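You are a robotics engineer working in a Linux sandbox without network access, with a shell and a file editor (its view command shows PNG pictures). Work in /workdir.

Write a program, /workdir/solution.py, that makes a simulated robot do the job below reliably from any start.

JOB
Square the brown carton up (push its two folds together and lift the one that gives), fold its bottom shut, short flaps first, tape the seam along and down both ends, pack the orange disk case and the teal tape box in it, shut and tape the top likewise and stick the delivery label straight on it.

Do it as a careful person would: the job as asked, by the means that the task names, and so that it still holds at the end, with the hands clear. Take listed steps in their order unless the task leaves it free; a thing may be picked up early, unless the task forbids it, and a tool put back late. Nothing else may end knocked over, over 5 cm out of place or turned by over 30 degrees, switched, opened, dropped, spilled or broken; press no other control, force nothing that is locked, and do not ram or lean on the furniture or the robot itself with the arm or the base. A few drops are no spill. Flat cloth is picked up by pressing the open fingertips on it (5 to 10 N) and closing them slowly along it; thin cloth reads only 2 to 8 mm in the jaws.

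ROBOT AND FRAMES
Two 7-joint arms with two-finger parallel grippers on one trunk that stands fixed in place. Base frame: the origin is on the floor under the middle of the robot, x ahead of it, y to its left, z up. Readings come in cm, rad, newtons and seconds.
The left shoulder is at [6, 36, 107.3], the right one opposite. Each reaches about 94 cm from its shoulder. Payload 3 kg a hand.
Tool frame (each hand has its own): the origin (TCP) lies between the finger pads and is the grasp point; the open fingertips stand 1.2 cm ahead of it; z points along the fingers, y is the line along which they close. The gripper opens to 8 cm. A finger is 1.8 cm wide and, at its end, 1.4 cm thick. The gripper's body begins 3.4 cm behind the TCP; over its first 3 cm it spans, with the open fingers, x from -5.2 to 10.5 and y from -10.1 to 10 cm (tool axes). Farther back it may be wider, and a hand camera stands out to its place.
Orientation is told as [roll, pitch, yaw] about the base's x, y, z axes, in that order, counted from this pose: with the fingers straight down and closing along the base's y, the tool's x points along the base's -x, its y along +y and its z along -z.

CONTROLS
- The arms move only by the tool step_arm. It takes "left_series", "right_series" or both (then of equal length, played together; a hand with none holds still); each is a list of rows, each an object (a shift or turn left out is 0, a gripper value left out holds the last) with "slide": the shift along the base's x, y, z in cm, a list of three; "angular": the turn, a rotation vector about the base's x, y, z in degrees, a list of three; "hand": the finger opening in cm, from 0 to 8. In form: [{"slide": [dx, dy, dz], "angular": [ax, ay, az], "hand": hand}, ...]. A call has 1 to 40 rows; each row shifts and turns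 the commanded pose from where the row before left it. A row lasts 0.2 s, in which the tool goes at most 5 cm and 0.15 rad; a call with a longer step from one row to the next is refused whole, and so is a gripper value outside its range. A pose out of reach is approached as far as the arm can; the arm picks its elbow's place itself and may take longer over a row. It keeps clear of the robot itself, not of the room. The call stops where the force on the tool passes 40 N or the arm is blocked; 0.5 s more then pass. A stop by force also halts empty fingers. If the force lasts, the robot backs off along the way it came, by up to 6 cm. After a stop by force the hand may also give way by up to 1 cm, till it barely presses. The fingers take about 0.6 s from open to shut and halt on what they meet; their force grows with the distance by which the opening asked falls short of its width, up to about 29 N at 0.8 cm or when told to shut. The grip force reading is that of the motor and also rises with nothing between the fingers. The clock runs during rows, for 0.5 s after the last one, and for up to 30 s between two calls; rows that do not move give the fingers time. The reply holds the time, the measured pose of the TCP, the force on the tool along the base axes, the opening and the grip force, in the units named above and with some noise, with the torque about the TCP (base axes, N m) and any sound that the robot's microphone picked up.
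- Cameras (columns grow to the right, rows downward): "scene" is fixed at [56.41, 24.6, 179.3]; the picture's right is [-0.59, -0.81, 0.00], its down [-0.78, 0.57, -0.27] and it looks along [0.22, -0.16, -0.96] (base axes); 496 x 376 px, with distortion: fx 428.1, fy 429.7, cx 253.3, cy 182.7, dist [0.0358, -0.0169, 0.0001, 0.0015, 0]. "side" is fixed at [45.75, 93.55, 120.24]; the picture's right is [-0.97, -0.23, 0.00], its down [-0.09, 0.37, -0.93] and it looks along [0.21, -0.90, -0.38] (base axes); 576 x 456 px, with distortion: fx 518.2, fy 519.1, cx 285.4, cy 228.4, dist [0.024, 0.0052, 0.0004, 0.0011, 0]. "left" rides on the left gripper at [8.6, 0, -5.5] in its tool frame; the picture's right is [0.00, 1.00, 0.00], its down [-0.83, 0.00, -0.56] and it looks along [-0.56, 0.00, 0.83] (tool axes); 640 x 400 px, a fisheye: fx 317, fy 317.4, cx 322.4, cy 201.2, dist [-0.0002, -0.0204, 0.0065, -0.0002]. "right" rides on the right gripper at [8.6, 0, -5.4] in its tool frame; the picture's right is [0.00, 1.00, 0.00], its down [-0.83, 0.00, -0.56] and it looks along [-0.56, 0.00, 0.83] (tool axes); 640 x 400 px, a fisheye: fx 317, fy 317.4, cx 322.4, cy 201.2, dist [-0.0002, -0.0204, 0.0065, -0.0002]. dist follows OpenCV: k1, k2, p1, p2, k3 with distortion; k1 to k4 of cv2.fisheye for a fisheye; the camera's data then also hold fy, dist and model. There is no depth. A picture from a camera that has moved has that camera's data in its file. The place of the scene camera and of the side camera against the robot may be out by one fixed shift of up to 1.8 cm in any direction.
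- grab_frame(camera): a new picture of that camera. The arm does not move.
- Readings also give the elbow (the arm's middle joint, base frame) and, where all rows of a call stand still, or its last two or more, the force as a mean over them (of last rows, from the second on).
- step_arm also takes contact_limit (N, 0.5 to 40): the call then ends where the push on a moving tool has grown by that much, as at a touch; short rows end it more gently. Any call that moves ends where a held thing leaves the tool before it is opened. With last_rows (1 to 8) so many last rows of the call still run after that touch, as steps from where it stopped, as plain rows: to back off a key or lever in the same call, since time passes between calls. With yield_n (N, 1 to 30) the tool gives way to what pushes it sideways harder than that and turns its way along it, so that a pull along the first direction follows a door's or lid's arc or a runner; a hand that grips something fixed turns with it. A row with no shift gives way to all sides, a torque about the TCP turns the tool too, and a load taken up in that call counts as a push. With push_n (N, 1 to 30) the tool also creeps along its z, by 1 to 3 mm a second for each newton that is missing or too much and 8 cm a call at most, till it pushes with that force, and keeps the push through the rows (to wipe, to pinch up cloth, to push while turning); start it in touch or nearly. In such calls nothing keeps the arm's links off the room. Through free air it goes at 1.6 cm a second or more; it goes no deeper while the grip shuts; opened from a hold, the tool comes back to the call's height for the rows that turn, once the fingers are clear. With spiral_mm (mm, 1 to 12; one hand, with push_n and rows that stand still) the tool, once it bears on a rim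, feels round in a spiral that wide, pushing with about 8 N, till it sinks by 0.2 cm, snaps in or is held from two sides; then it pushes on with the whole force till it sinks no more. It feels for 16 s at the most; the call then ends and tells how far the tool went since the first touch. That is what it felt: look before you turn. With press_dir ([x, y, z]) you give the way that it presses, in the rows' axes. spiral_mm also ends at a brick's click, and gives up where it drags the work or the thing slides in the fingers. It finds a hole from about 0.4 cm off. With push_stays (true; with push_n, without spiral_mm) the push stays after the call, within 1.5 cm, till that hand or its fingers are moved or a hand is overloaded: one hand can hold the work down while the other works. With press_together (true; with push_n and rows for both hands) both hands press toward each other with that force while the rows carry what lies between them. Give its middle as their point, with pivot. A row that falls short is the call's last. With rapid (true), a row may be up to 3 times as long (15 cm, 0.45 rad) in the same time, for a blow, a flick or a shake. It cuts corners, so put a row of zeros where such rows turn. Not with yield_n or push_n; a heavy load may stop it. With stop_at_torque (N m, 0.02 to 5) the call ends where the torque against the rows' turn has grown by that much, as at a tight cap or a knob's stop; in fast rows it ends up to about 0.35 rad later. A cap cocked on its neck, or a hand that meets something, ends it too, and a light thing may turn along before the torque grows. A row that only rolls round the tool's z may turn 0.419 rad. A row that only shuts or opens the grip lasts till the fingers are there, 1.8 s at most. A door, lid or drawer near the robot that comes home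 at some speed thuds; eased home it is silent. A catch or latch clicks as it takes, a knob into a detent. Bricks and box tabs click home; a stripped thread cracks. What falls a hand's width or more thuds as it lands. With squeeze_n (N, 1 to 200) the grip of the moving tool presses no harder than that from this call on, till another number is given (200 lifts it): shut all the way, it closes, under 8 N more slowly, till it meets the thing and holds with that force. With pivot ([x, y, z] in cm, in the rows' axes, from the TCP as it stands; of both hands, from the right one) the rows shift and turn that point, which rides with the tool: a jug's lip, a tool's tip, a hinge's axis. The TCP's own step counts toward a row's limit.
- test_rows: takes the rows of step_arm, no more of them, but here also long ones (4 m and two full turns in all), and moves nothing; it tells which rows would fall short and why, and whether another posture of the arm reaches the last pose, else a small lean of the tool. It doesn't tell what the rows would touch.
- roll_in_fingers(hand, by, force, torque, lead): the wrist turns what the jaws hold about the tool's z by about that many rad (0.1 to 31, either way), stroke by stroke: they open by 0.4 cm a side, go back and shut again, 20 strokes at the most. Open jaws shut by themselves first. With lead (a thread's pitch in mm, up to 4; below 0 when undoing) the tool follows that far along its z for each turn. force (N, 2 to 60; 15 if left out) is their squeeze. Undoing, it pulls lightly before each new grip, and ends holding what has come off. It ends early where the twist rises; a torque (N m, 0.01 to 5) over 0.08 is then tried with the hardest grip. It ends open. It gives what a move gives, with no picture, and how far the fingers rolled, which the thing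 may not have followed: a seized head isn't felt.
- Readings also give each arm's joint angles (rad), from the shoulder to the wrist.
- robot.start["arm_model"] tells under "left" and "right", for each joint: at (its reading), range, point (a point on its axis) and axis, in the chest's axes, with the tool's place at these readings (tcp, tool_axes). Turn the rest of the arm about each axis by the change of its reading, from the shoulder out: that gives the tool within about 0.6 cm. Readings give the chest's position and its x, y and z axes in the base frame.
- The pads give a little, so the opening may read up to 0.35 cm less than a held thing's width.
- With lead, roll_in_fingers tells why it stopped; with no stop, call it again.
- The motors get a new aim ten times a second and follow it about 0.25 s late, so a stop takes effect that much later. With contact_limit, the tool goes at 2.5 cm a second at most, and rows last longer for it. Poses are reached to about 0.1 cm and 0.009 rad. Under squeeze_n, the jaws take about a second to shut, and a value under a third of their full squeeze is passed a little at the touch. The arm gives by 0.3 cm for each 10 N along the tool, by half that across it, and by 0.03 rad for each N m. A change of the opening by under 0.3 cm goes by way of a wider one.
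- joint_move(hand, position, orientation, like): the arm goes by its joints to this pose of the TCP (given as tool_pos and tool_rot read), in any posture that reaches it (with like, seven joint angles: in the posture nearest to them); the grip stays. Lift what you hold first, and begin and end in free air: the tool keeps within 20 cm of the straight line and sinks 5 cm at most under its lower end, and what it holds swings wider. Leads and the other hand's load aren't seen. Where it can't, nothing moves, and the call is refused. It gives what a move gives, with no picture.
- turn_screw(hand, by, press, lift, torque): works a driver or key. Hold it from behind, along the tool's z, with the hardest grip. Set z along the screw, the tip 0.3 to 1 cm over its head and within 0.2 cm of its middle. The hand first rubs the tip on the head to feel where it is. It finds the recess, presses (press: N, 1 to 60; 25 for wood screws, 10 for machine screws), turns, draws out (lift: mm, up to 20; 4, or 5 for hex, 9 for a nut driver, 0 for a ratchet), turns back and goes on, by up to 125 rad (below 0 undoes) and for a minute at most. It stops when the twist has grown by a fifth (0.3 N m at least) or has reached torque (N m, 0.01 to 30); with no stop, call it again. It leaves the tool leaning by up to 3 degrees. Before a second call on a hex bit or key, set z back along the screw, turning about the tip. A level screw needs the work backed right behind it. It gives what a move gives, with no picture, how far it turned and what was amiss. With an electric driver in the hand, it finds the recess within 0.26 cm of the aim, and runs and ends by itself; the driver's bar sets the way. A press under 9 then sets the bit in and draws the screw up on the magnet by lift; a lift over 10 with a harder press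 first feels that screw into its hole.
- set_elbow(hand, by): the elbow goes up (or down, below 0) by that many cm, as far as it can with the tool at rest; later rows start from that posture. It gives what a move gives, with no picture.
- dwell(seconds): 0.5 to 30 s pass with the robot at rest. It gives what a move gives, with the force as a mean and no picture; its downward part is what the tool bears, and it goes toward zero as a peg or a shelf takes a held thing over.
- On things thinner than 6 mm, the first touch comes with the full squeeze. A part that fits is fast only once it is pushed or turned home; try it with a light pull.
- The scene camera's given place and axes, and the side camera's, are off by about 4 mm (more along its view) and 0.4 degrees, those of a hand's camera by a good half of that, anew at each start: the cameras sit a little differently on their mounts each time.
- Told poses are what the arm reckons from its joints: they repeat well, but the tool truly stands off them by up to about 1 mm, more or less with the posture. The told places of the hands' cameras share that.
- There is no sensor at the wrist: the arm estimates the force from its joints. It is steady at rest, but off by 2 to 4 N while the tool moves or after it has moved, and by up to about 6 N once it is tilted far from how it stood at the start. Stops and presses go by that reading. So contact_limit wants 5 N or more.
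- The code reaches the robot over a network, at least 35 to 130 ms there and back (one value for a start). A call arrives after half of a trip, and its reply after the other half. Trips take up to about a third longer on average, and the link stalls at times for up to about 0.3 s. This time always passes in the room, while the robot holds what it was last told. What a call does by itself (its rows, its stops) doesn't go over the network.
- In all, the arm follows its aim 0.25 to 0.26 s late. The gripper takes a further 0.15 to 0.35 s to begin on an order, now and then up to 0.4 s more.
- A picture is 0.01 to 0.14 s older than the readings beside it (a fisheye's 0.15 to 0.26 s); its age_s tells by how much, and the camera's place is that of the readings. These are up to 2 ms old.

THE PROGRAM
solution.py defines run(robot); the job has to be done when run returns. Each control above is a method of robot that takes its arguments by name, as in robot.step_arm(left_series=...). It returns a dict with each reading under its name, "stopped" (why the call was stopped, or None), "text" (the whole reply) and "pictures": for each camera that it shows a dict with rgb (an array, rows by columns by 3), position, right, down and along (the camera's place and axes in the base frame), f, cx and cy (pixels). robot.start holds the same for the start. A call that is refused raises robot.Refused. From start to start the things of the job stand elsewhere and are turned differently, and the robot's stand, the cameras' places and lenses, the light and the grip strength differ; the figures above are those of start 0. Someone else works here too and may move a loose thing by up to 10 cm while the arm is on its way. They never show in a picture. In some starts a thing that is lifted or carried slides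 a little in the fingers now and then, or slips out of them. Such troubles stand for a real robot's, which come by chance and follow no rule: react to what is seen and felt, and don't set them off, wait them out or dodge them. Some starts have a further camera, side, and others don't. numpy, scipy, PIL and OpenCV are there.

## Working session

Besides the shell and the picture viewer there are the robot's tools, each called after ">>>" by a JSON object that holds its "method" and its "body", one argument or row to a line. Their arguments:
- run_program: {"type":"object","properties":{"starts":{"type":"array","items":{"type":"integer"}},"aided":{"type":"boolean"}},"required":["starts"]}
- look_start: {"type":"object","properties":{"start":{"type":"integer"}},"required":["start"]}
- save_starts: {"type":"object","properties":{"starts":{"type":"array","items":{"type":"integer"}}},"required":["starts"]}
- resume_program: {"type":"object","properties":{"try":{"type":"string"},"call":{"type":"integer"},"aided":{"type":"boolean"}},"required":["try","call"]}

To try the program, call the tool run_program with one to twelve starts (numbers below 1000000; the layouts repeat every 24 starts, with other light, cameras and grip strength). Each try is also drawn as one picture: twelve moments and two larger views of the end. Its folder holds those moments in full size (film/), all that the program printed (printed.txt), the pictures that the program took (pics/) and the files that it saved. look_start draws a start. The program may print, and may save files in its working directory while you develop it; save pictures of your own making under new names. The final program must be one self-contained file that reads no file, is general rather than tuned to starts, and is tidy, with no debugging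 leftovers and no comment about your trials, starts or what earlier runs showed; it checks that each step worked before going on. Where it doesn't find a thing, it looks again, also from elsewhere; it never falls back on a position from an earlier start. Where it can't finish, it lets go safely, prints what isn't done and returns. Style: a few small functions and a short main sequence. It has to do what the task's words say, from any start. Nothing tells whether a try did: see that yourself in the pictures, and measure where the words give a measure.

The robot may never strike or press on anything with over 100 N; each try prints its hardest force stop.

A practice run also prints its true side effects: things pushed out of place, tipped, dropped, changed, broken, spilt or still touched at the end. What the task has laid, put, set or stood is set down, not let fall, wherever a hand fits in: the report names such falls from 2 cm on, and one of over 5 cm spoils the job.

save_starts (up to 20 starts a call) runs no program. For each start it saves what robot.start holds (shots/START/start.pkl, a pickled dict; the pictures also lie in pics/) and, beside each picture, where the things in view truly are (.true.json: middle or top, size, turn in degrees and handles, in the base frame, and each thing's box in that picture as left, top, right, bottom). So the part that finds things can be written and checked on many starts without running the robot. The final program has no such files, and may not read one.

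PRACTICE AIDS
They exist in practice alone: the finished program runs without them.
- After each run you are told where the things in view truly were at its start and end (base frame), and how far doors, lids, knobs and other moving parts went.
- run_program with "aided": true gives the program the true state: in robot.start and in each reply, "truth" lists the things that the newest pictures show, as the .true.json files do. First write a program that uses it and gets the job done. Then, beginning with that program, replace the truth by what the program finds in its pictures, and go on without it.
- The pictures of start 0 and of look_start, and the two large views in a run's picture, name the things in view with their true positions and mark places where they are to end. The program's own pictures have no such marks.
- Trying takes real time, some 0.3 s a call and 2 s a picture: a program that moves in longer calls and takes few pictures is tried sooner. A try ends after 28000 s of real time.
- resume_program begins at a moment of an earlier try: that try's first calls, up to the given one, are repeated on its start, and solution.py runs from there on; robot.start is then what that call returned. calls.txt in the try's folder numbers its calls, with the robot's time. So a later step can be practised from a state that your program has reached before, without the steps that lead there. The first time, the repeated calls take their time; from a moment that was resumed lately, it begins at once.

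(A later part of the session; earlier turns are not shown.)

View /workdir/tmp/g.png

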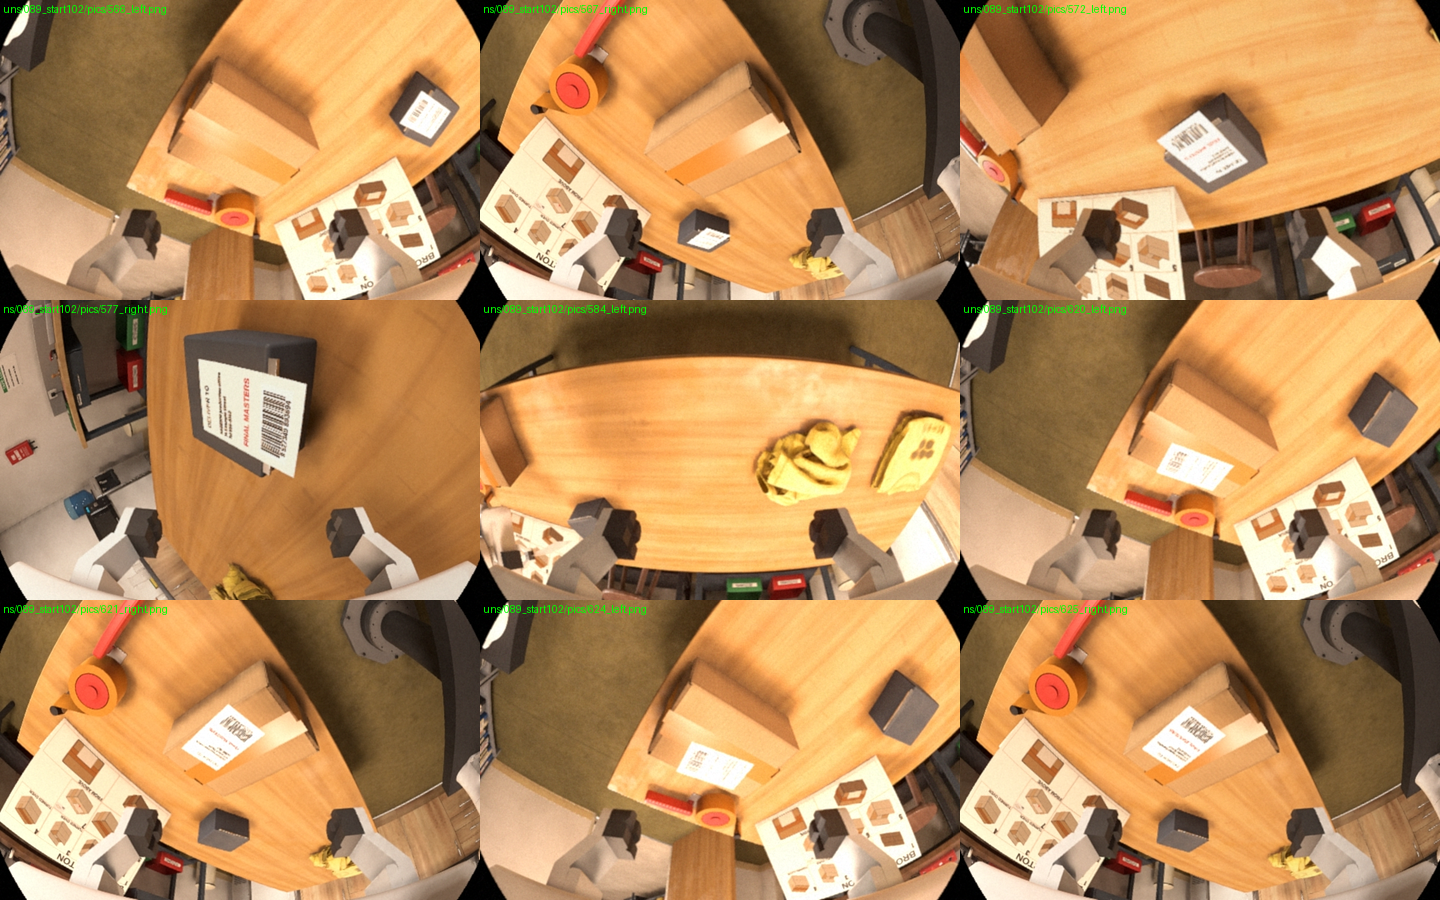

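```bash
cd /workdir; ls; wc -l solution.py src/*; cat src/c_steps.py
```

```text
build.sh
dev
ex
fin.sh
pics
runs
shots
solution.py
src
start0
tmp
vis
  1066 solution.py
   181 src/a_base.py
   322 src/b_see.py
   336 src/c_steps.py
   227 src/d_main.py
   103 src/z_dev.py
  2235 total


# ---------------------------------------------------------------- moving things about

def take(arms, side, thing, place, home, axes):
    """Grip a thing, and note where it belongs."""
    def pose(height, opening=None):
        return place.pose(thing.grasp.point + Z * height, axes, opening)

    arms.move(side, pose(16, 8), pose(5))
    last_look(arms, side, thing, place)
    arms.move(side, pose(0), step=0.5, contact_limit=10)
    if abs(arms.grip(side, thing.grasp.force) - thing.grasp.width) > 0.5:
        arms.release(side, 8)
        raise Failed(f"the fingers missed the {thing.name}")
    arms.homes[side] = home.pose(thing.grasp.point, axes)


def put_back(arms, side):
    """Take what a hand holds home, lower it till it touches and let go."""
    point, axes, _ = arms.homes[side]
    arms.move(side, (vec(min(point[0], 68), point[1], TABLE + 28), axes, None), (point + 12 * Z, axes, None),
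              step=3, turn=6)
    arms.move(side, (point + 2.5 * Z, axes, None), step=2)
    arms.move(side, (point - 0.2 * Z, axes, None), step=0.4, contact_limit=8)
    arms.release(side, min(arms.read(side, "opening") + 3.5, 8))
    arms.move(side, arms.shifted(side, Z * 3), arms.shifted(side, Z * 14), step=2)


def back_off(arms):
    """After a mishap: lift both hands, and put back what they hold."""
    for side in (RIGHT, LEFT):
        with suppress(Failed):
            arms.move(side, arms.shifted(side, Z * np.clip(TABLE + 32 - arms.aim[side][0][2], 3, 14)), step=1.5)
    for side in filter(arms.holds, NAMES):
        with suppress(Failed):
            put_back(arms, side)
    arms.homes.clear()


def slide(arms, thing, start, goal, heading=0):
    """Press the fingertips on a thing and take it to the goal; there, small circles let it turn easily."""
    def pose(place, height):
        return place.pose(facing @ vec(-1, aside, height), facing @ hand(0, 0, 15), opening, TIP_CAMERA_SIDE)

    def circling(share):
        angle = 360 * circles * share
        return Place(goal.x + 1.5 * sin(angle), goal.y + 1.5 * (cos(angle) - 1), start.toward(goal, share).yaw)

    if thing is FLAT:
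        side, opening, aside, facing, per_circle = RIGHT, 8, -3, np.eye(3), 10
    else:
        side, opening, aside, facing, per_circle = LEFT, 2.5, 0, rot(Z, heading - start.yaw), 20
    circles = round(abs(goal.yaw - start.yaw) / per_circle + 0.3)
    make_room(arms, -side, goal)
    arms.move(side, pose(start, 17), pose(start, thing.height + 4.5))
    if not arms.move(side, pose(start, thing.height - 0.6), step=0.3, contact_limit=6):
        raise Failed("the fingertips met nothing")
    low = arms.aim[side][0][2] - pose(start, 0)[0][2] - 0.4
    way = [start, start, *map(circling, np.linspace(0, 1, 10 * circles + 2)), goal, goal]
    arms.move(side, *[pose(place, low) for place in way], step=1.2)
    arms.move(side, pose(goal, 20))


def carry(arms, box, goal, half, rolls, heights):
    """Hug the carton between both hands, roll it away from the robot and set it down at the goal."""
    def pose(side, place, roll, height, gap, opening=None):
        dip = 15 - 35 * roll / 180
        axes = rot(Y, roll) @ hand(-90 * side, (dip - 90) * side)
        return place.pose(vec(0, side * (half + gap + 0.9 * abs(sin(dip))), height), axes, opening, TIP)

    (first, last), (take, put) = rolls, heights
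    top = 18 if last != first else take + 1
    opening = 7 if first % 180 == 0 else 5
    arms.both(pose, (box, first, 30, 10, opening), (box, first, take + 7, 3), (box, first, take, 1.5))
    arms.both(pose, (box, first, take, -0.25), step=0.5)
    way = [(box.toward(goal, share), first + (last - first) * share, top, -0.25) for share in np.linspace(0, 1, 31)]
    arms.both(pose, *way, (goal, last, put + 1, -0.25), step=2)
    arms.both(pose, (goal, last, put - 0.05, -0.25), (goal, last, put, 1), step=0.4)
    arms.both(pose, (goal, last, put + 7, 4), (goal, last, 30, 10))


def turn_box(arms, box, goal):
    """Pinch the top of a long flap and turn the standing carton."""
    def pose(place, height, opening=None):
        return place.pose(vec(0, -7.675, 22.8 + height), hand(180), opening)

    make_room(arms, LEFT, box)
    arms.move(RIGHT, pose(box, 10, 5), pose(box, 0))
    if arms.grip(RIGHT, 200) < 0.15:
        raise Failed("the fingers missed the flap")
    arms.homes[RIGHT] = pose(box, 0)
    arms.move(RIGHT, pose(box, 2.5), step=0.6)
    arms.move(RIGHT, *[pose(box.toward(goal, share), 2.5) for share in np.linspace(0, 1, 16)])
    arms.move(RIGHT, pose(goal, 0), step=0.6)
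    arms.release(RIGHT, 4)
    arms.move(RIGHT, pose(goal, 10))


# ---------------------------------------------------------------- folding

def square_up(arms, flat):
    """Push the two folds together, lift the right one and hold it far past square, as it springs back."""
    def pose(side, angle, gap, rise=0, opening=None):
        if side == LEFT:
            y = 18 + gap + np.interp(angle, [71, 110, 130], [0, 4.6, 17])
            z, tilt = np.interp(angle, [16, 50, 110, 130], [0.42, 0.75, 0.75, 16]), np.interp(angle, [16, 50], [11, 20])
        else:
            y, z, tilt = -3 - 15 * cos(angle) - gap, 0.42 + 15 * sin(angle), np.interp(angle, [45, 100], [15, 0])
        return flat.pose(vec(0, y, z + rise), hand(-90 * side, -tilt * side), opening, TIP_FAR_SIDE)

    arms.both(pose, (2, 2, 20, 5), (2, 2, 1))
    arms.both(pose, (2, 1.5), (2, -0.65), step=0.4)
    arms.both(pose, (4, -0.65), (6, -0.65), (10, -0.65), (16, -0.6), step=0.4)
    arms.both(pose, *[(angle, -0.15) for angle in range(20, 136, 5)], step=2)
    arms.call("dwell", seconds=13)
    arms.move(RIGHT, *[pose(RIGHT, angle, 0, max(0, 10.5 - angle / 10)) for angle in range(130, 89, -5)], step=1.5)
    arms.move(RIGHT, arms.shifted(RIGHT, Z * 12))


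def at_short_flap(box, hinge, side, inward, height, opening=8, aside=0):
    """The left hand serves the near or left flap, the right hand the other, each with its inner finger."""
    axes = hand(-90 * side, -25 * side, 0 if side == LEFT else 15)
    if box.yaw < -45:
        axes, aside = hand(90, 12), 0
    finger = TIP + Y * (opening / 2 + 0.7) * np.sign(axes[0, 1] * side)
    return box.pose(vec(side * (inward - 10.675), side * aside, hinge + height), axes, opening, finger)


def fold_short_flaps(arms, box, hinge, spread):
    """Fold both short flaps in, far past shut, so that they stay down."""
    def pose(side, *step):
        return at_short_flap(box, hinge, side, *step)

    outside, height = (-6.3, 4) if spread else (-3.5, 6)
    arms.both(pose, (outside, 15, 0, 14), (outside, 12, 0), (outside, height, 0))
    arms.both(pose, (-2.3, 5.6), (-0.9, 6), (0.6, 5.8), (2, 5), (2.4, 3.3), (2.4, 0.5), (2.2, -3), (1.6, -3.6),
              step=0.7)
    arms.call("dwell", seconds=5)
    arms.both(pose, (2.2, -3), (2.4, 3), (2.4, 13), (2.4, 15, 8, 10), step=2)


def fold_long_flaps(arms, box, hinge, spread):
    """Fold both long flaps down onto the short ones, and hold them a while so that they spring back less."""
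    def pose(side, angle, gap=0):
        tilt = np.interp(angle, [-45, 20], [60, 40])
        off = 0.175 + 0.9 * abs(cos(tilt + angle)) + gap
        y, z = 7.675 - 5.2 * sin(angle) + off * cos(angle), hinge + 5.2 * cos(angle) + off * sin(angle)
        return box.pose(vec(0, side * y, z), hand(-90 * side, -tilt * side), None, TIP)

    def beside(side, height):
        return box.pose(vec(0, side * 17, hinge + height), hand(-90 * side, -55 * side), 7, TIP)

    arms.both(beside, (14,), (4,))
    arms.both(pose, *[(angle,) for angle in range(-50 if spread else -20, 91, 10)], step=1.2)
    arms.call("dwell", seconds=6)
    arms.both(pose, (70, 1), (45, 2), step=2)
    arms.both(beside, (13,))


def hold_shut(arms, box, hinge):
    """Shut the sprung long flaps with the left hand's two fingers, following their arcs, and hold them."""
    def pose(height, opening):
        return box.pose(vec(-8.3, 0, hinge + height), hand(0, 0, 15), opening, TIP_CAMERA_SIDE)

    arms.move(LEFT, pose(14, 8), pose(5.5, 8))
    for angle in (45, 55, 67, 80):
        opening = 2 * (7.675 - 5.8 * sin(angle)) + 0.3 * cos(angle)
        arms.move(LEFT, pose(5.8 * cos(angle) + 0.2, opening), step=0.3)
    arms.move(LEFT, pose(-0.5, None), step=0.3)


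def spread_flaps(arms, box):
    """Bend the top flaps outward so that a hand fits in."""
    def long(side, angle, rise=0, inward=0, opening=None):
        offset = vec(0, side * (7.5 + 5.3 * sin(angle) - inward), 9.9 + 5.3 * cos(angle) + rise)
        return box.pose(offset, hand(-90 * side, -20 * side), opening, TIP_CAMERA_SIDE)

    def short(side, *step):
        return at_short_flap(box, 9.5, side, *step)

    arms.both(long, (0, 9, 0, 7), (0, 4, 1.7), (0, 0, 1.7))
    arms.both(long, *[(angle,) for angle in range(0, 101, 10)], step=1.5)
    arms.both(long, (70, 2, 1), (45, 6, 1), (45, 12))
    arms.both(short, (2.2, 16, 8, 10), (2.2, 11), (2.2, 5.3))
    arms.both(short, (0, 5.3, 3.6), *[(0.9 - 5.3 * sin(a), 5.3 * cos(a), 3.6) for a in range(12, 53, 10)], step=1)
    arms.both(short, (-0.5, 6, 3.6), (0, 11, 3.6), (0, 15, 3.6, 18))


# ---------------------------------------------------------------- taping

TAIL = 4.1


def run_tape(arms, box, top):
    """Roll the gun up the far end, along the seam and down the near end, and cut there."""
    def roll(*way, **options):
        return arms.move(RIGHT, *[roller(*step) for step in way], **options)

    def roller(x, z, lean, y=0, pry=0):
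        gun = rot(Y, 90 - lean) @ rot(X, 90)
        return box.pose(vec(x, y, top + z) - gun @ to_roller, rot(Y, pry) @ gun @ hand())

    def on_flap(y, height):
        return box.pose(vec(0, y, top + height), hand(-90, -45), 8, TIP_CAMERA_SIDE)

    wall, to_roller = 12.1, vec(17.65, -3.5, -0.2)
    # The gun gives way in the jaws: the weaker they are, the more the hand must turn to press the roller on a wall.
    pry, steep = (np.interp(arms.read(RIGHT, "grip_force"), [20, 35], span) for span in ([15, 7], [80, 68]))
    roll((7, -2, 0, -19), step=3, turn=6)
    roll((7, -2, 0, -10.7), step=1)  # the carton's side straightens a gun that has drooped in the jaws
    roll((7, -2, 0, -13), (wall + 1.5, -2, 0, -13), (wall + 1.5, -2, 0), (wall + 1, -TAIL, 0), step=2.5)
    arms.heard = ""
    roll((wall - 0.5, -TAIL, 0), (wall - 0.5, -TAIL, 0, 0, pry), (wall - 1, -0.9, 0, 0, pry), step=0.5, turn=3)
    roll((wall - 0.5, -0.9, 0), (11.8, 0.8, 0), (11.2, 1.7, 0), (10.2, 1.9, 0), step=0.6)
    if "rip" not in arms.heard:
        raise Failed("the tape did not catch")
    if not roll((10.2, 0, 0), step=0.1, contact_limit=7):
        raise Failed("the roller did not meet the flaps")
    to_roller[0] += arms.aim[RIGHT][0][2] - roller(10.2, 1.25, 0)[0][2]
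    roll((10.2, 0.9, 0), (4.5, 0.9, 0), step=0.6)
    arms.move(LEFT, arms.shifted(LEFT, Z * 2), arms.shifted(LEFT, Z * 4 + Y * 16, 8), on_flap(12, 5), on_flap(5.5, 2))
    arms.move(LEFT, on_flap(5.5, -0.45), step=0.4)
    roll((0, 0.85, 10), (-7, 0.7, 25), (-10.4, 0.65, 30), step=0.8)
    roll((-11.3, 1.2, 35), (-13, 0.5, 55), (-13, -0.9, steep), step=0.8)
    roll((0.8 - wall, -0.9, steep), step=0.4)
    torn = "snap" in arms.heard
    roll((1 - wall, -TAIL, steep), step=0.4)
    arms.heard = ""
    for lean in (42, 36, 30, 24):
        roll((0.6 - wall, -TAIL, lean), step=0.4, turn=3)
        if "snap" in arms.heard:
            break
    roll((-wall - 3, -TAIL, lean), (-wall - 4, 8, 30), (-wall, 12, 10, -22), step=2.5)
    arms.move(LEFT, on_flap(5.5, 2), on_flap(14, 14), step=2)
    if torn:
        raise Failed("the tape tore on the way")


def take_gun(arms, gun, home):
    take(arms, RIGHT, GUN, gun, home, hand())
    arms.move(RIGHT, arms.shifted(RIGHT, Z * 10), step=3)


def tape_seam(arms, box, top, gun, home):
    take_gun(arms, gun, home)
    arms.move(RIGHT, Place(box.x + 3, box.y - 35).pose(Z * 15, hand()), step=3)
    hold_shut(arms, box, top - 0.2)
    run_tape(arms, box, top)


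# ---------------------------------------------------------------- setting right what has fallen

def roll_over(arms, side, lying, place, spot):
    """Take a fallen thing to the spot and tilt it there so far that it drops onto its next side."""
    def pose(tilt, height, back=0):
        return spot.pose(vec(x, 0, height), hand(0, tilt), None, Z * back)

    (x, _, z), tilt = lying.grasp.point, lying.grasp.tilt
    high, low = max(z + 5, 13), 0.7 + 10.2 * sin(abs(tilt)) - 3.4 * cos(tilt)
    take(arms, side, lying, place, spot, hand())
    arms.move(side, arms.shifted(side, Z * 8), pose(0, high), pose(tilt, high), step=3)
    arms.move(side, pose(tilt, low), step=0.5, contact_limit=8)
    arms.release(side, 6)
    arms.move(side, pose(tilt, arms.aim[side][0][2] - TABLE + 0.5, 10), step=1)
    arms.move(side, pose(tilt / 2, 24, 5))


def drag_gun(arms, gun, box, spot):
    """Press the fingertips on the roll of a gun that lies too near the carton to be gripped, and drag it clear."""
    def pose(x, y, height):
        return Place(x, y).pose(Z * height, hand(90 if gun.y < box.y - 12.5 else 180), 2)

    arms.move(RIGHT, pose(gun.x, gun.y, 28), pose(gun.x, gun.y, 16), step=2)
    if not arms.move(RIGHT, pose(gun.x, gun.y, 4), step=0.4, contact_limit=7):
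        raise Failed("the fingertips met nothing")
    low = arms.aim[RIGHT][0][2] - TABLE - 0.4
    arms.move(RIGHT, pose(gun.x, gun.y, low), pose(gun.x, spot.y, low), pose(spot.x, spot.y, low), step=1.2)
    arms.move(RIGHT, arms.shifted(RIGHT, Z * 12))


# ---------------------------------------------------------------- packing and labelling

def put_in(arms, item, place, box, floor):
    """Set an item down in the middle of the carton, on what is `floor` high there."""
    axes = hand(-90, 22)
    make_room(arms, RIGHT, Place(box.x, box.y - 3))
    take(arms, LEFT, item, place, place, axes)
    arms.move(LEFT, place.pose(Z * 21, axes), box.pose(vec(0, 1, 21), axes), box.pose(vec(0, 1, 17), axes))
    arms.move(LEFT, box.pose(vec(0, 1, floor + 0.45) + item.grasp.point, axes), step=0.5, contact_limit=7)
    arms.release(LEFT, 7)
    arms.move(LEFT, box.pose(vec(0, 1, 14), axes), step=1.5)
    arms.move(LEFT, box.pose(vec(0, 1, 21), axes), box.pose(vec(-4, 10, 25), axes))


def peel_label(arms, side, label):
    """Lift the end that stands out from the feeder on the lower finger, pinch it and peel the label off."""
    def pose(x, height, opening=None):
        return label.pose(vec(x - 5.7, 0, 7.5 + height), hand(-90 * side, 0, 45), opening, TIP)

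    arms.move(side, pose(-5, 18, 8), pose(-2, 8))
    arms.call("set_elbow", hand=NAMES[side], by=8)  # keeps the wrist off the carton
    last_look(arms, side, LABEL, label)
    arms.move(side, pose(-2, 7, 2.8), pose(-2, 0), step=1.5)
    arms.move(side, pose(1.9, 0), step=0.5)
    arms.move(side, pose(2.1, 1.9), step=0.3)
    arms.grip(side, 200)
    arms.move(side, pose(2.4, 3.5), pose(4.5, 8), pose(2, 11), step=0.5)
    arms.move(side, pose(-4, 16))


def stick_label(arms, side, box):
    """Lay the label along one long flap, slip the finger out from under it and press it down all over."""
    def lay(x, height, opening=0):
        finger = TIP - Y * side * opening / 2
        return box.pose(vec(x - 5.7, 3.6 * side, 10 + height), hand(-90 * side, 0, 40), opening, finger)

    def press(x, height, opening):
        return box.pose(vec(x, 3.6 * side, 10 + height), hand(), opening, TIP)

    score, _, seen = match([Picture(arms, -side)], TOP_SHUT, box, (12, 12, 45))
    if score > TOP_SHUT.least and not seen.near(box, 1, 2):
        box = seen
    arms.move(side, lay(5.5, 13), lay(5.5, 9))
    arms.move(side, lay(5.3, 8), lay(3, 5), lay(2.2, 2.8), step=0.5)
    arms.move(side, lay(2.2, 0.8), step=0.2, contact_limit=8)
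    low = arms.aim[side][0][2] - lay(0, 0)[0][2]
    arms.move(side, *[lay(2.2, low, opening / 2) for opening in range(1, 7)], step=0.3)
    arms.move(side, lay(-1.5, low, 3), step=0.3)
    arms.move(side, lay(-3, 9, 3), press(0, 8, 4))
    for opening in (4, 1):
        for x in np.linspace(4.7, -4.7, 6):
            arms.move(side, press(x, 1, opening), press(x, 0.5, opening), step=2)
            arms.move(side, press(x, -0.35, opening), *[press(x, -0.35, opening)] * 2, press(x, 1, opening), step=0.3)
    arms.release(side, 8)
    arms.move(side, press(0, 15, 8))
```

```bash
cd /workdir; cat src/d_main.py; cat vis/lp.py; cat ex/dg.py
```

```text
# ---------------------------------------------------------------- checking and trying again

TRIES = 3


@dataclass
class Scene:
    work: Place  # where the carton is folded, taped and packed
    flat_spot: Place  # where it is squared up
    item_spots: list  # where the items wait
    gun_home: Place
    state: Thing  # the carton as it was last seen
    box: Place
    places: dict  # where the other things were last seen
    poses: dict  # and how they lay


def attempt(arms, action, *arguments):
    """Tell whether the action went through; if it did not, back off."""
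    try:
        action(arms, *arguments)
        return True
    except Failed as failure:
        print(f"{action.__name__}: {failure}")
        back_off(arms)
        return False


def locate(arms, scene, thing):
    """Tell where a thing is, and note how it lies."""
    guesses = [(pose, scene.places[thing]) for pose in (thing, *thing.fallen)]
    scene.poses[thing], scene.places[thing] = find(arms, *guesses)
    return scene.places[thing]


def reached(arms, scene, state, goal=None):
    """Look at the carton; tell whether it is now in that state, and at the goal if there is one."""
    scene.state, scene.box = find(arms, (state, goal or scene.box), (scene.state, scene.box))
    return scene.state is state and (goal is None or scene.box.near(goal, 2, 5))


def change(arms, scene, state, goal, action, *arguments):
    """Act on the carton until it is seen in that state, and at the goal if there is one."""
    for _ in range(TRIES):
        attempt(arms, action, scene.box, *arguments)
        if reached(arms, scene, state, goal):
            return
        if scene.state is state:
            return bring_to(arms, scene, goal)
    raise Failed(f"{action.__name__} did not work")


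def bring_to(arms, scene, goal):
    """Move the carton, as it is, to the goal."""
    for _ in range(TRIES + 1):
        if scene.box.near(goal, 2, 5):
            return
        if scene.state is BOTTOM_HALF:
            attempt(arms, turn_box, scene.box, goal)
        else:
            half, roll, height = (10.85, 90, 11.2) if scene.state is TUBE else (7.85, 180, 6)
            attempt(arms, carry, scene.box, goal, half, (roll, roll), (height, height))
        reached(arms, scene, scene.state, goal)
    raise Failed("the carton would not go to its place")


def lay_out(arms, scene, thing, goal):
    """Lay an item or the flat carton flat at the goal, and tell just where it lies."""
    for _ in range(2 * TRIES + 1):
        place, lying = locate(arms, scene, thing), scene.poses[thing]
        place.yaw = goal.yaw + 30 + wrap(place.yaw - goal.yaw - 30, 180)
        if lying.height == thing.height and place.near(goal, 1.5, 4 if thing is FLAT else 10):
            return place
        if scene.state is SPREAD and place.y < scene.box.y + 26:
            scene.places[thing] = Place(place.x, scene.box.y + 29, place.yaw)
            attempt(arms, slide, lying, place, scene.places[thing], -90)
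        elif lying.height > thing.height:
            scene.places[thing], place.yaw = goal, wrap(place.yaw + 20, 180) - 20
            attempt(arms, roll_over, LEFT, lying, place, Place(goal.x, goal.y))
        elif attempt(arms, slide, lying, place, goal):
            scene.places[thing] = goal
    raise Failed(f"the {thing.name} would not go to its place")


def put_aside(arms, scene, *items):
    """Slide the items to the waiting spots in an order in which their ways do not cross."""
    places = {item: locate(arms, scene, item) for item in items}
    order = sorted(items, key=lambda item: places[item].x / 2 - places[item].y)
    for item, spot in zip(order, scene.item_spots[-len(items):]):
        lay_out(arms, scene, item, spot)


def lay_gun_flat(arms, scene):
    """Tell where the gun lies. If it has fallen, first get it clear of the carton and onto its proper side."""
    spot = Place(scene.work.x + 9, scene.work.y - 34)
    for _ in range(2 * TRIES + 1):
        gun, lying = locate(arms, scene, GUN), scene.poses[GUN]
        if max(gun.y, gun.shifted(lying.grasp.point).y) > scene.box.y - 21:
            attempt(arms, drag_gun, gun, scene.box, spot)
        elif lying is not GUN:
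            attempt(arms, roll_over, RIGHT, lying, gun, spot)
        else:
            return gun
        scene.places[GUN] = spot
    raise Failed("the tape gun would not lie flat")


def put_gun_away(arms, scene):
    """Leave the gun where it was found, also if it has slipped out of the fingers."""
    for _ in range(2 * TRIES):
        if RIGHT in arms.homes:
            attempt(arms, put_back, RIGHT)
        scene.places[GUN] = Place(*arms.aim[RIGHT][0][:2], scene.gun_home.yaw).shifted(-GUN.grasp.point)
        if lay_gun_flat(arms, scene).near(scene.gun_home, 3, 15):
            return
        attempt(arms, take_gun, scene.places[GUN], scene.gun_home)
    raise Failed("the tape gun is not back in its place")


# ---------------------------------------------------------------- the job

def survey(arms):
    """Find the things, and choose spots that are within reach and clear of the gun and the label feeder."""
    pictures = overview(arms)
    edge = table_edge(pictures[0])
    places = {thing: search(pictures, thing)[2] for thing in (FLAT, GUN, LABEL, CASE, TAPE_BOX)}
    _, places[GUN] = find(arms, (GUN, places[GUN]))
    handle = places[GUN].shifted(GUN.grasp.point)
    x = max(edge + 10, min(places[LABEL].x - 19, 65))
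    work = Place(x, max(handle.y + 30.5, 1.4 * (x - 70)), 3 * min(65 - x, 0))
    flat_spot = Place(x, max(handle.y + 35.5, work.y - 7.3))
    item_spots = [Place(edge + 8, flat_spot.y + aside, 90) for aside in (48.5, 38)]
    return Scene(work, flat_spot, item_spots, places[GUN], FLAT, places[FLAT], places, {})


def square(arms, scene):
    put_aside(arms, scene, CASE, TAPE_BOX)
    spot = scene.flat_spot
    for _ in range(TRIES):
        attempt(arms, square_up, lay_out(arms, scene, FLAT, spot))
        scene.state, scene.box = find(arms, (TUBE, Place(spot.x, spot.y + 7.3)), (FLAT, spot))
        if scene.state is TUBE:
            return
    raise Failed("the carton fell flat again")


def fold_bottom(arms, scene):
    work = scene.work
    landing = Place(work.x + 3.3, work.y)
    change(arms, scene, STOOD, Place(work.x, work.y, -90), carry, landing, 10.85, (90, 180), (11.2, 12.4))
    change(arms, scene, BOTTOM_HALF, None, fold_short_flaps, 16.85, False)
    bring_to(arms, scene, work)
    change(arms, scene, BOTTOM_AJAR, None, fold_long_flaps, 17.2, False)


def tape(arms, scene):
    ajar, shut = scene.state, BOTTOM_SHUT if scene.state is BOTTOM_AJAR else TOP_SHUT
    for _ in range(TRIES + 1):
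        bring_to(arms, scene, scene.work)
        taped = attempt(arms, tape_seam, scene.box, shut.height, lay_gun_flat(arms, scene), scene.gun_home)
        put_gun_away(arms, scene)
        if not reached(arms, scene, shut):
            change(arms, scene, ajar, None, fold_long_flaps, shut.height - 0.2, shut is TOP_SHUT)
        elif taped and all(tape_runs_down(arms, scene.box, shut.height, side) for side in NAMES):
            return
    raise Failed("the seam is not taped from end to end")


def pack_item(arms, scene, floor, item, *others):
    for _ in range(2 * TRIES):
        put_aside(arms, scene, item, *others)
        attempt(arms, put_in, scene.poses[item], scene.places[item], scene.box, floor)
        reached(arms, scene, SPREAD)
        if lies_inside(arms, item, scene.box):
            return
    raise Failed(f"the {item.name} is not in the carton")


def pack(arms, scene):
    change(arms, scene, OPEN, scene.work, carry, scene.work, 7.85, (0, 180), (11.6, 5.95))
    change(arms, scene, SPREAD, None, spread_flaps)
    pack_item(arms, scene, 0, CASE, TAPE_BOX)
    pack_item(arms, scene, CASE.height, TAPE_BOX)


def fold_top(arms, scene):
    change(arms, scene, TOP_HALF, None, fold_short_flaps, 9.45, True)
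    change(arms, scene, TOP_AJAR, None, fold_long_flaps, 9.8, True)


def label(arms, scene):
    for _ in range(TRIES):
        wrist = locate(arms, scene, LABEL).point(-18 * X)
        side, clearance = (LEFT, 12) if wrist[1] > 0 else (RIGHT, 19)
        if scene.box.y > wrist[1] - clearance:
            reached(arms, scene, TOP_SHUT)
            bring_to(arms, scene, Place(scene.work.x, min(wrist[1] - clearance, scene.box.y - 2) - 1.5))
            locate(arms, scene, LABEL)
        make_room(arms, -side, scene.box)
        if attempt(arms, peel_label, side, scene.places[LABEL]):
            attempt(arms, stick_label, side, scene.box)
        reached(arms, scene, TOP_SHUT)
        score, _, place = match(look(arms, TOP_SHUT, scene.box), STUCK_LABEL, scene.box, (6, 6, 45))
        if score > STUCK_LABEL.least:
            if abs(place.yaw - scene.box.yaw) > 8:
                raise Failed("the label sits askew")
            return
    raise Failed("the label is not on the carton")


STEPS = {"square the carton up": square, "fold the bottom shut": fold_bottom, "tape the bottom": tape,
         "pack the case and the tape box": pack, "fold the top shut": fold_top, "tape the top": tape,
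         "stick the label on": label}


def run(robot):
    arms, to_do = Arms(robot), list(STEPS)
    try:
        scene = survey(arms)
        for words, step in STEPS.items():
            step(arms, scene)
            to_do.remove(words)
    except (Failed, robot.Refused) as failure:
        print(f"Stopped: {failure}. Not done: {', '.join(to_do)}.")
        back_off(arms)
import sys,json; sys.path+=['/workdir/vis']
from t1 import *
from PIL import Image
def lp(f):
    d=json.load(open(f+'.json')); d['rgb']=np.array(Image.open(f+'.png'))[...,:3]
    p=Picture.__new__(Picture); p.data=d; p.position=vec(*d['position']); p.axes=vec(d['right'],d['down'],d['along']); p.logs=cv2.GaussianBlur(np.log(d['rgb'].astype('f')+20),(0,0),0.7); return p
def show(pics,thing,guess,spans=(8,8,15)):
    s,_,p=match([lp(f) for f in pics],thing,guess,spans); print([f[-9:] for f in pics],f'{s:.2f} {p.x:.1f} {p.y:.1f} {p.yaw:.1f}'); return p
# drop the gun on purpose at given shares of the approach, and recover
_find=find
def find(arms,*g):
    t,p=_find(arms,*g)
    if t.name!='carton': print('  ',f'#{CALLS[0]}',KEY[id(t)],fmt(p),flush=True)
    return t,p
def snap(arms,name): cv2.imwrite(f'{name}.png',arms.robot.grab_frame(camera='scene')['pictures']['scene']['rgb'][...,::-1])
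def drop_run(arms,box,top,share):
    gun=rot(Y,90)@rot(X,90); end=box.pose(vec(7,-19,top-2)-gun@vec(17.65,-3.5,-.2),gun@hand())
    way=list(blend(RIGHT,arms.aim[RIGHT],end,25)); k=int(share*25)
    way=[(p,a,6 if i>=k else None) for i,(p,a,_) in enumerate(way[:k+4])]
    arms.homes.pop(RIGHT); arms.move(RIGHT,*way,step=4,turn=8); raise Failed('dropped')
def run(robot):
    arms=Arms(robot); scene=Scene(BOX,BOX,[],HOME,STATE,BOX,{GUN:HOME},{})
    shut = BOTTOM_SHUT if STATE is BOTTOM_AJAR else TOP_SHUT
    try:
        if FIRST: put_gun_away(arms,scene)
        for i,share in enumerate(SHARES):
            reached(arms,scene,STATE); print('trial',i,share,'box',fmt(scene.box),flush=True); bring_to(arms,scene,scene.work)
            globals()['run_tape']=lambda a,b,t: drop_run(a,b,t,share)
            attempt(arms,tape_seam,scene.box,shut.height,lay_gun_flat(arms,scene),HOME); snap(arms,f'drop{i}')
            put_gun_away(arms,scene)
    except Failed as f: print('FAILED',f); snap(arms,'failed')
```

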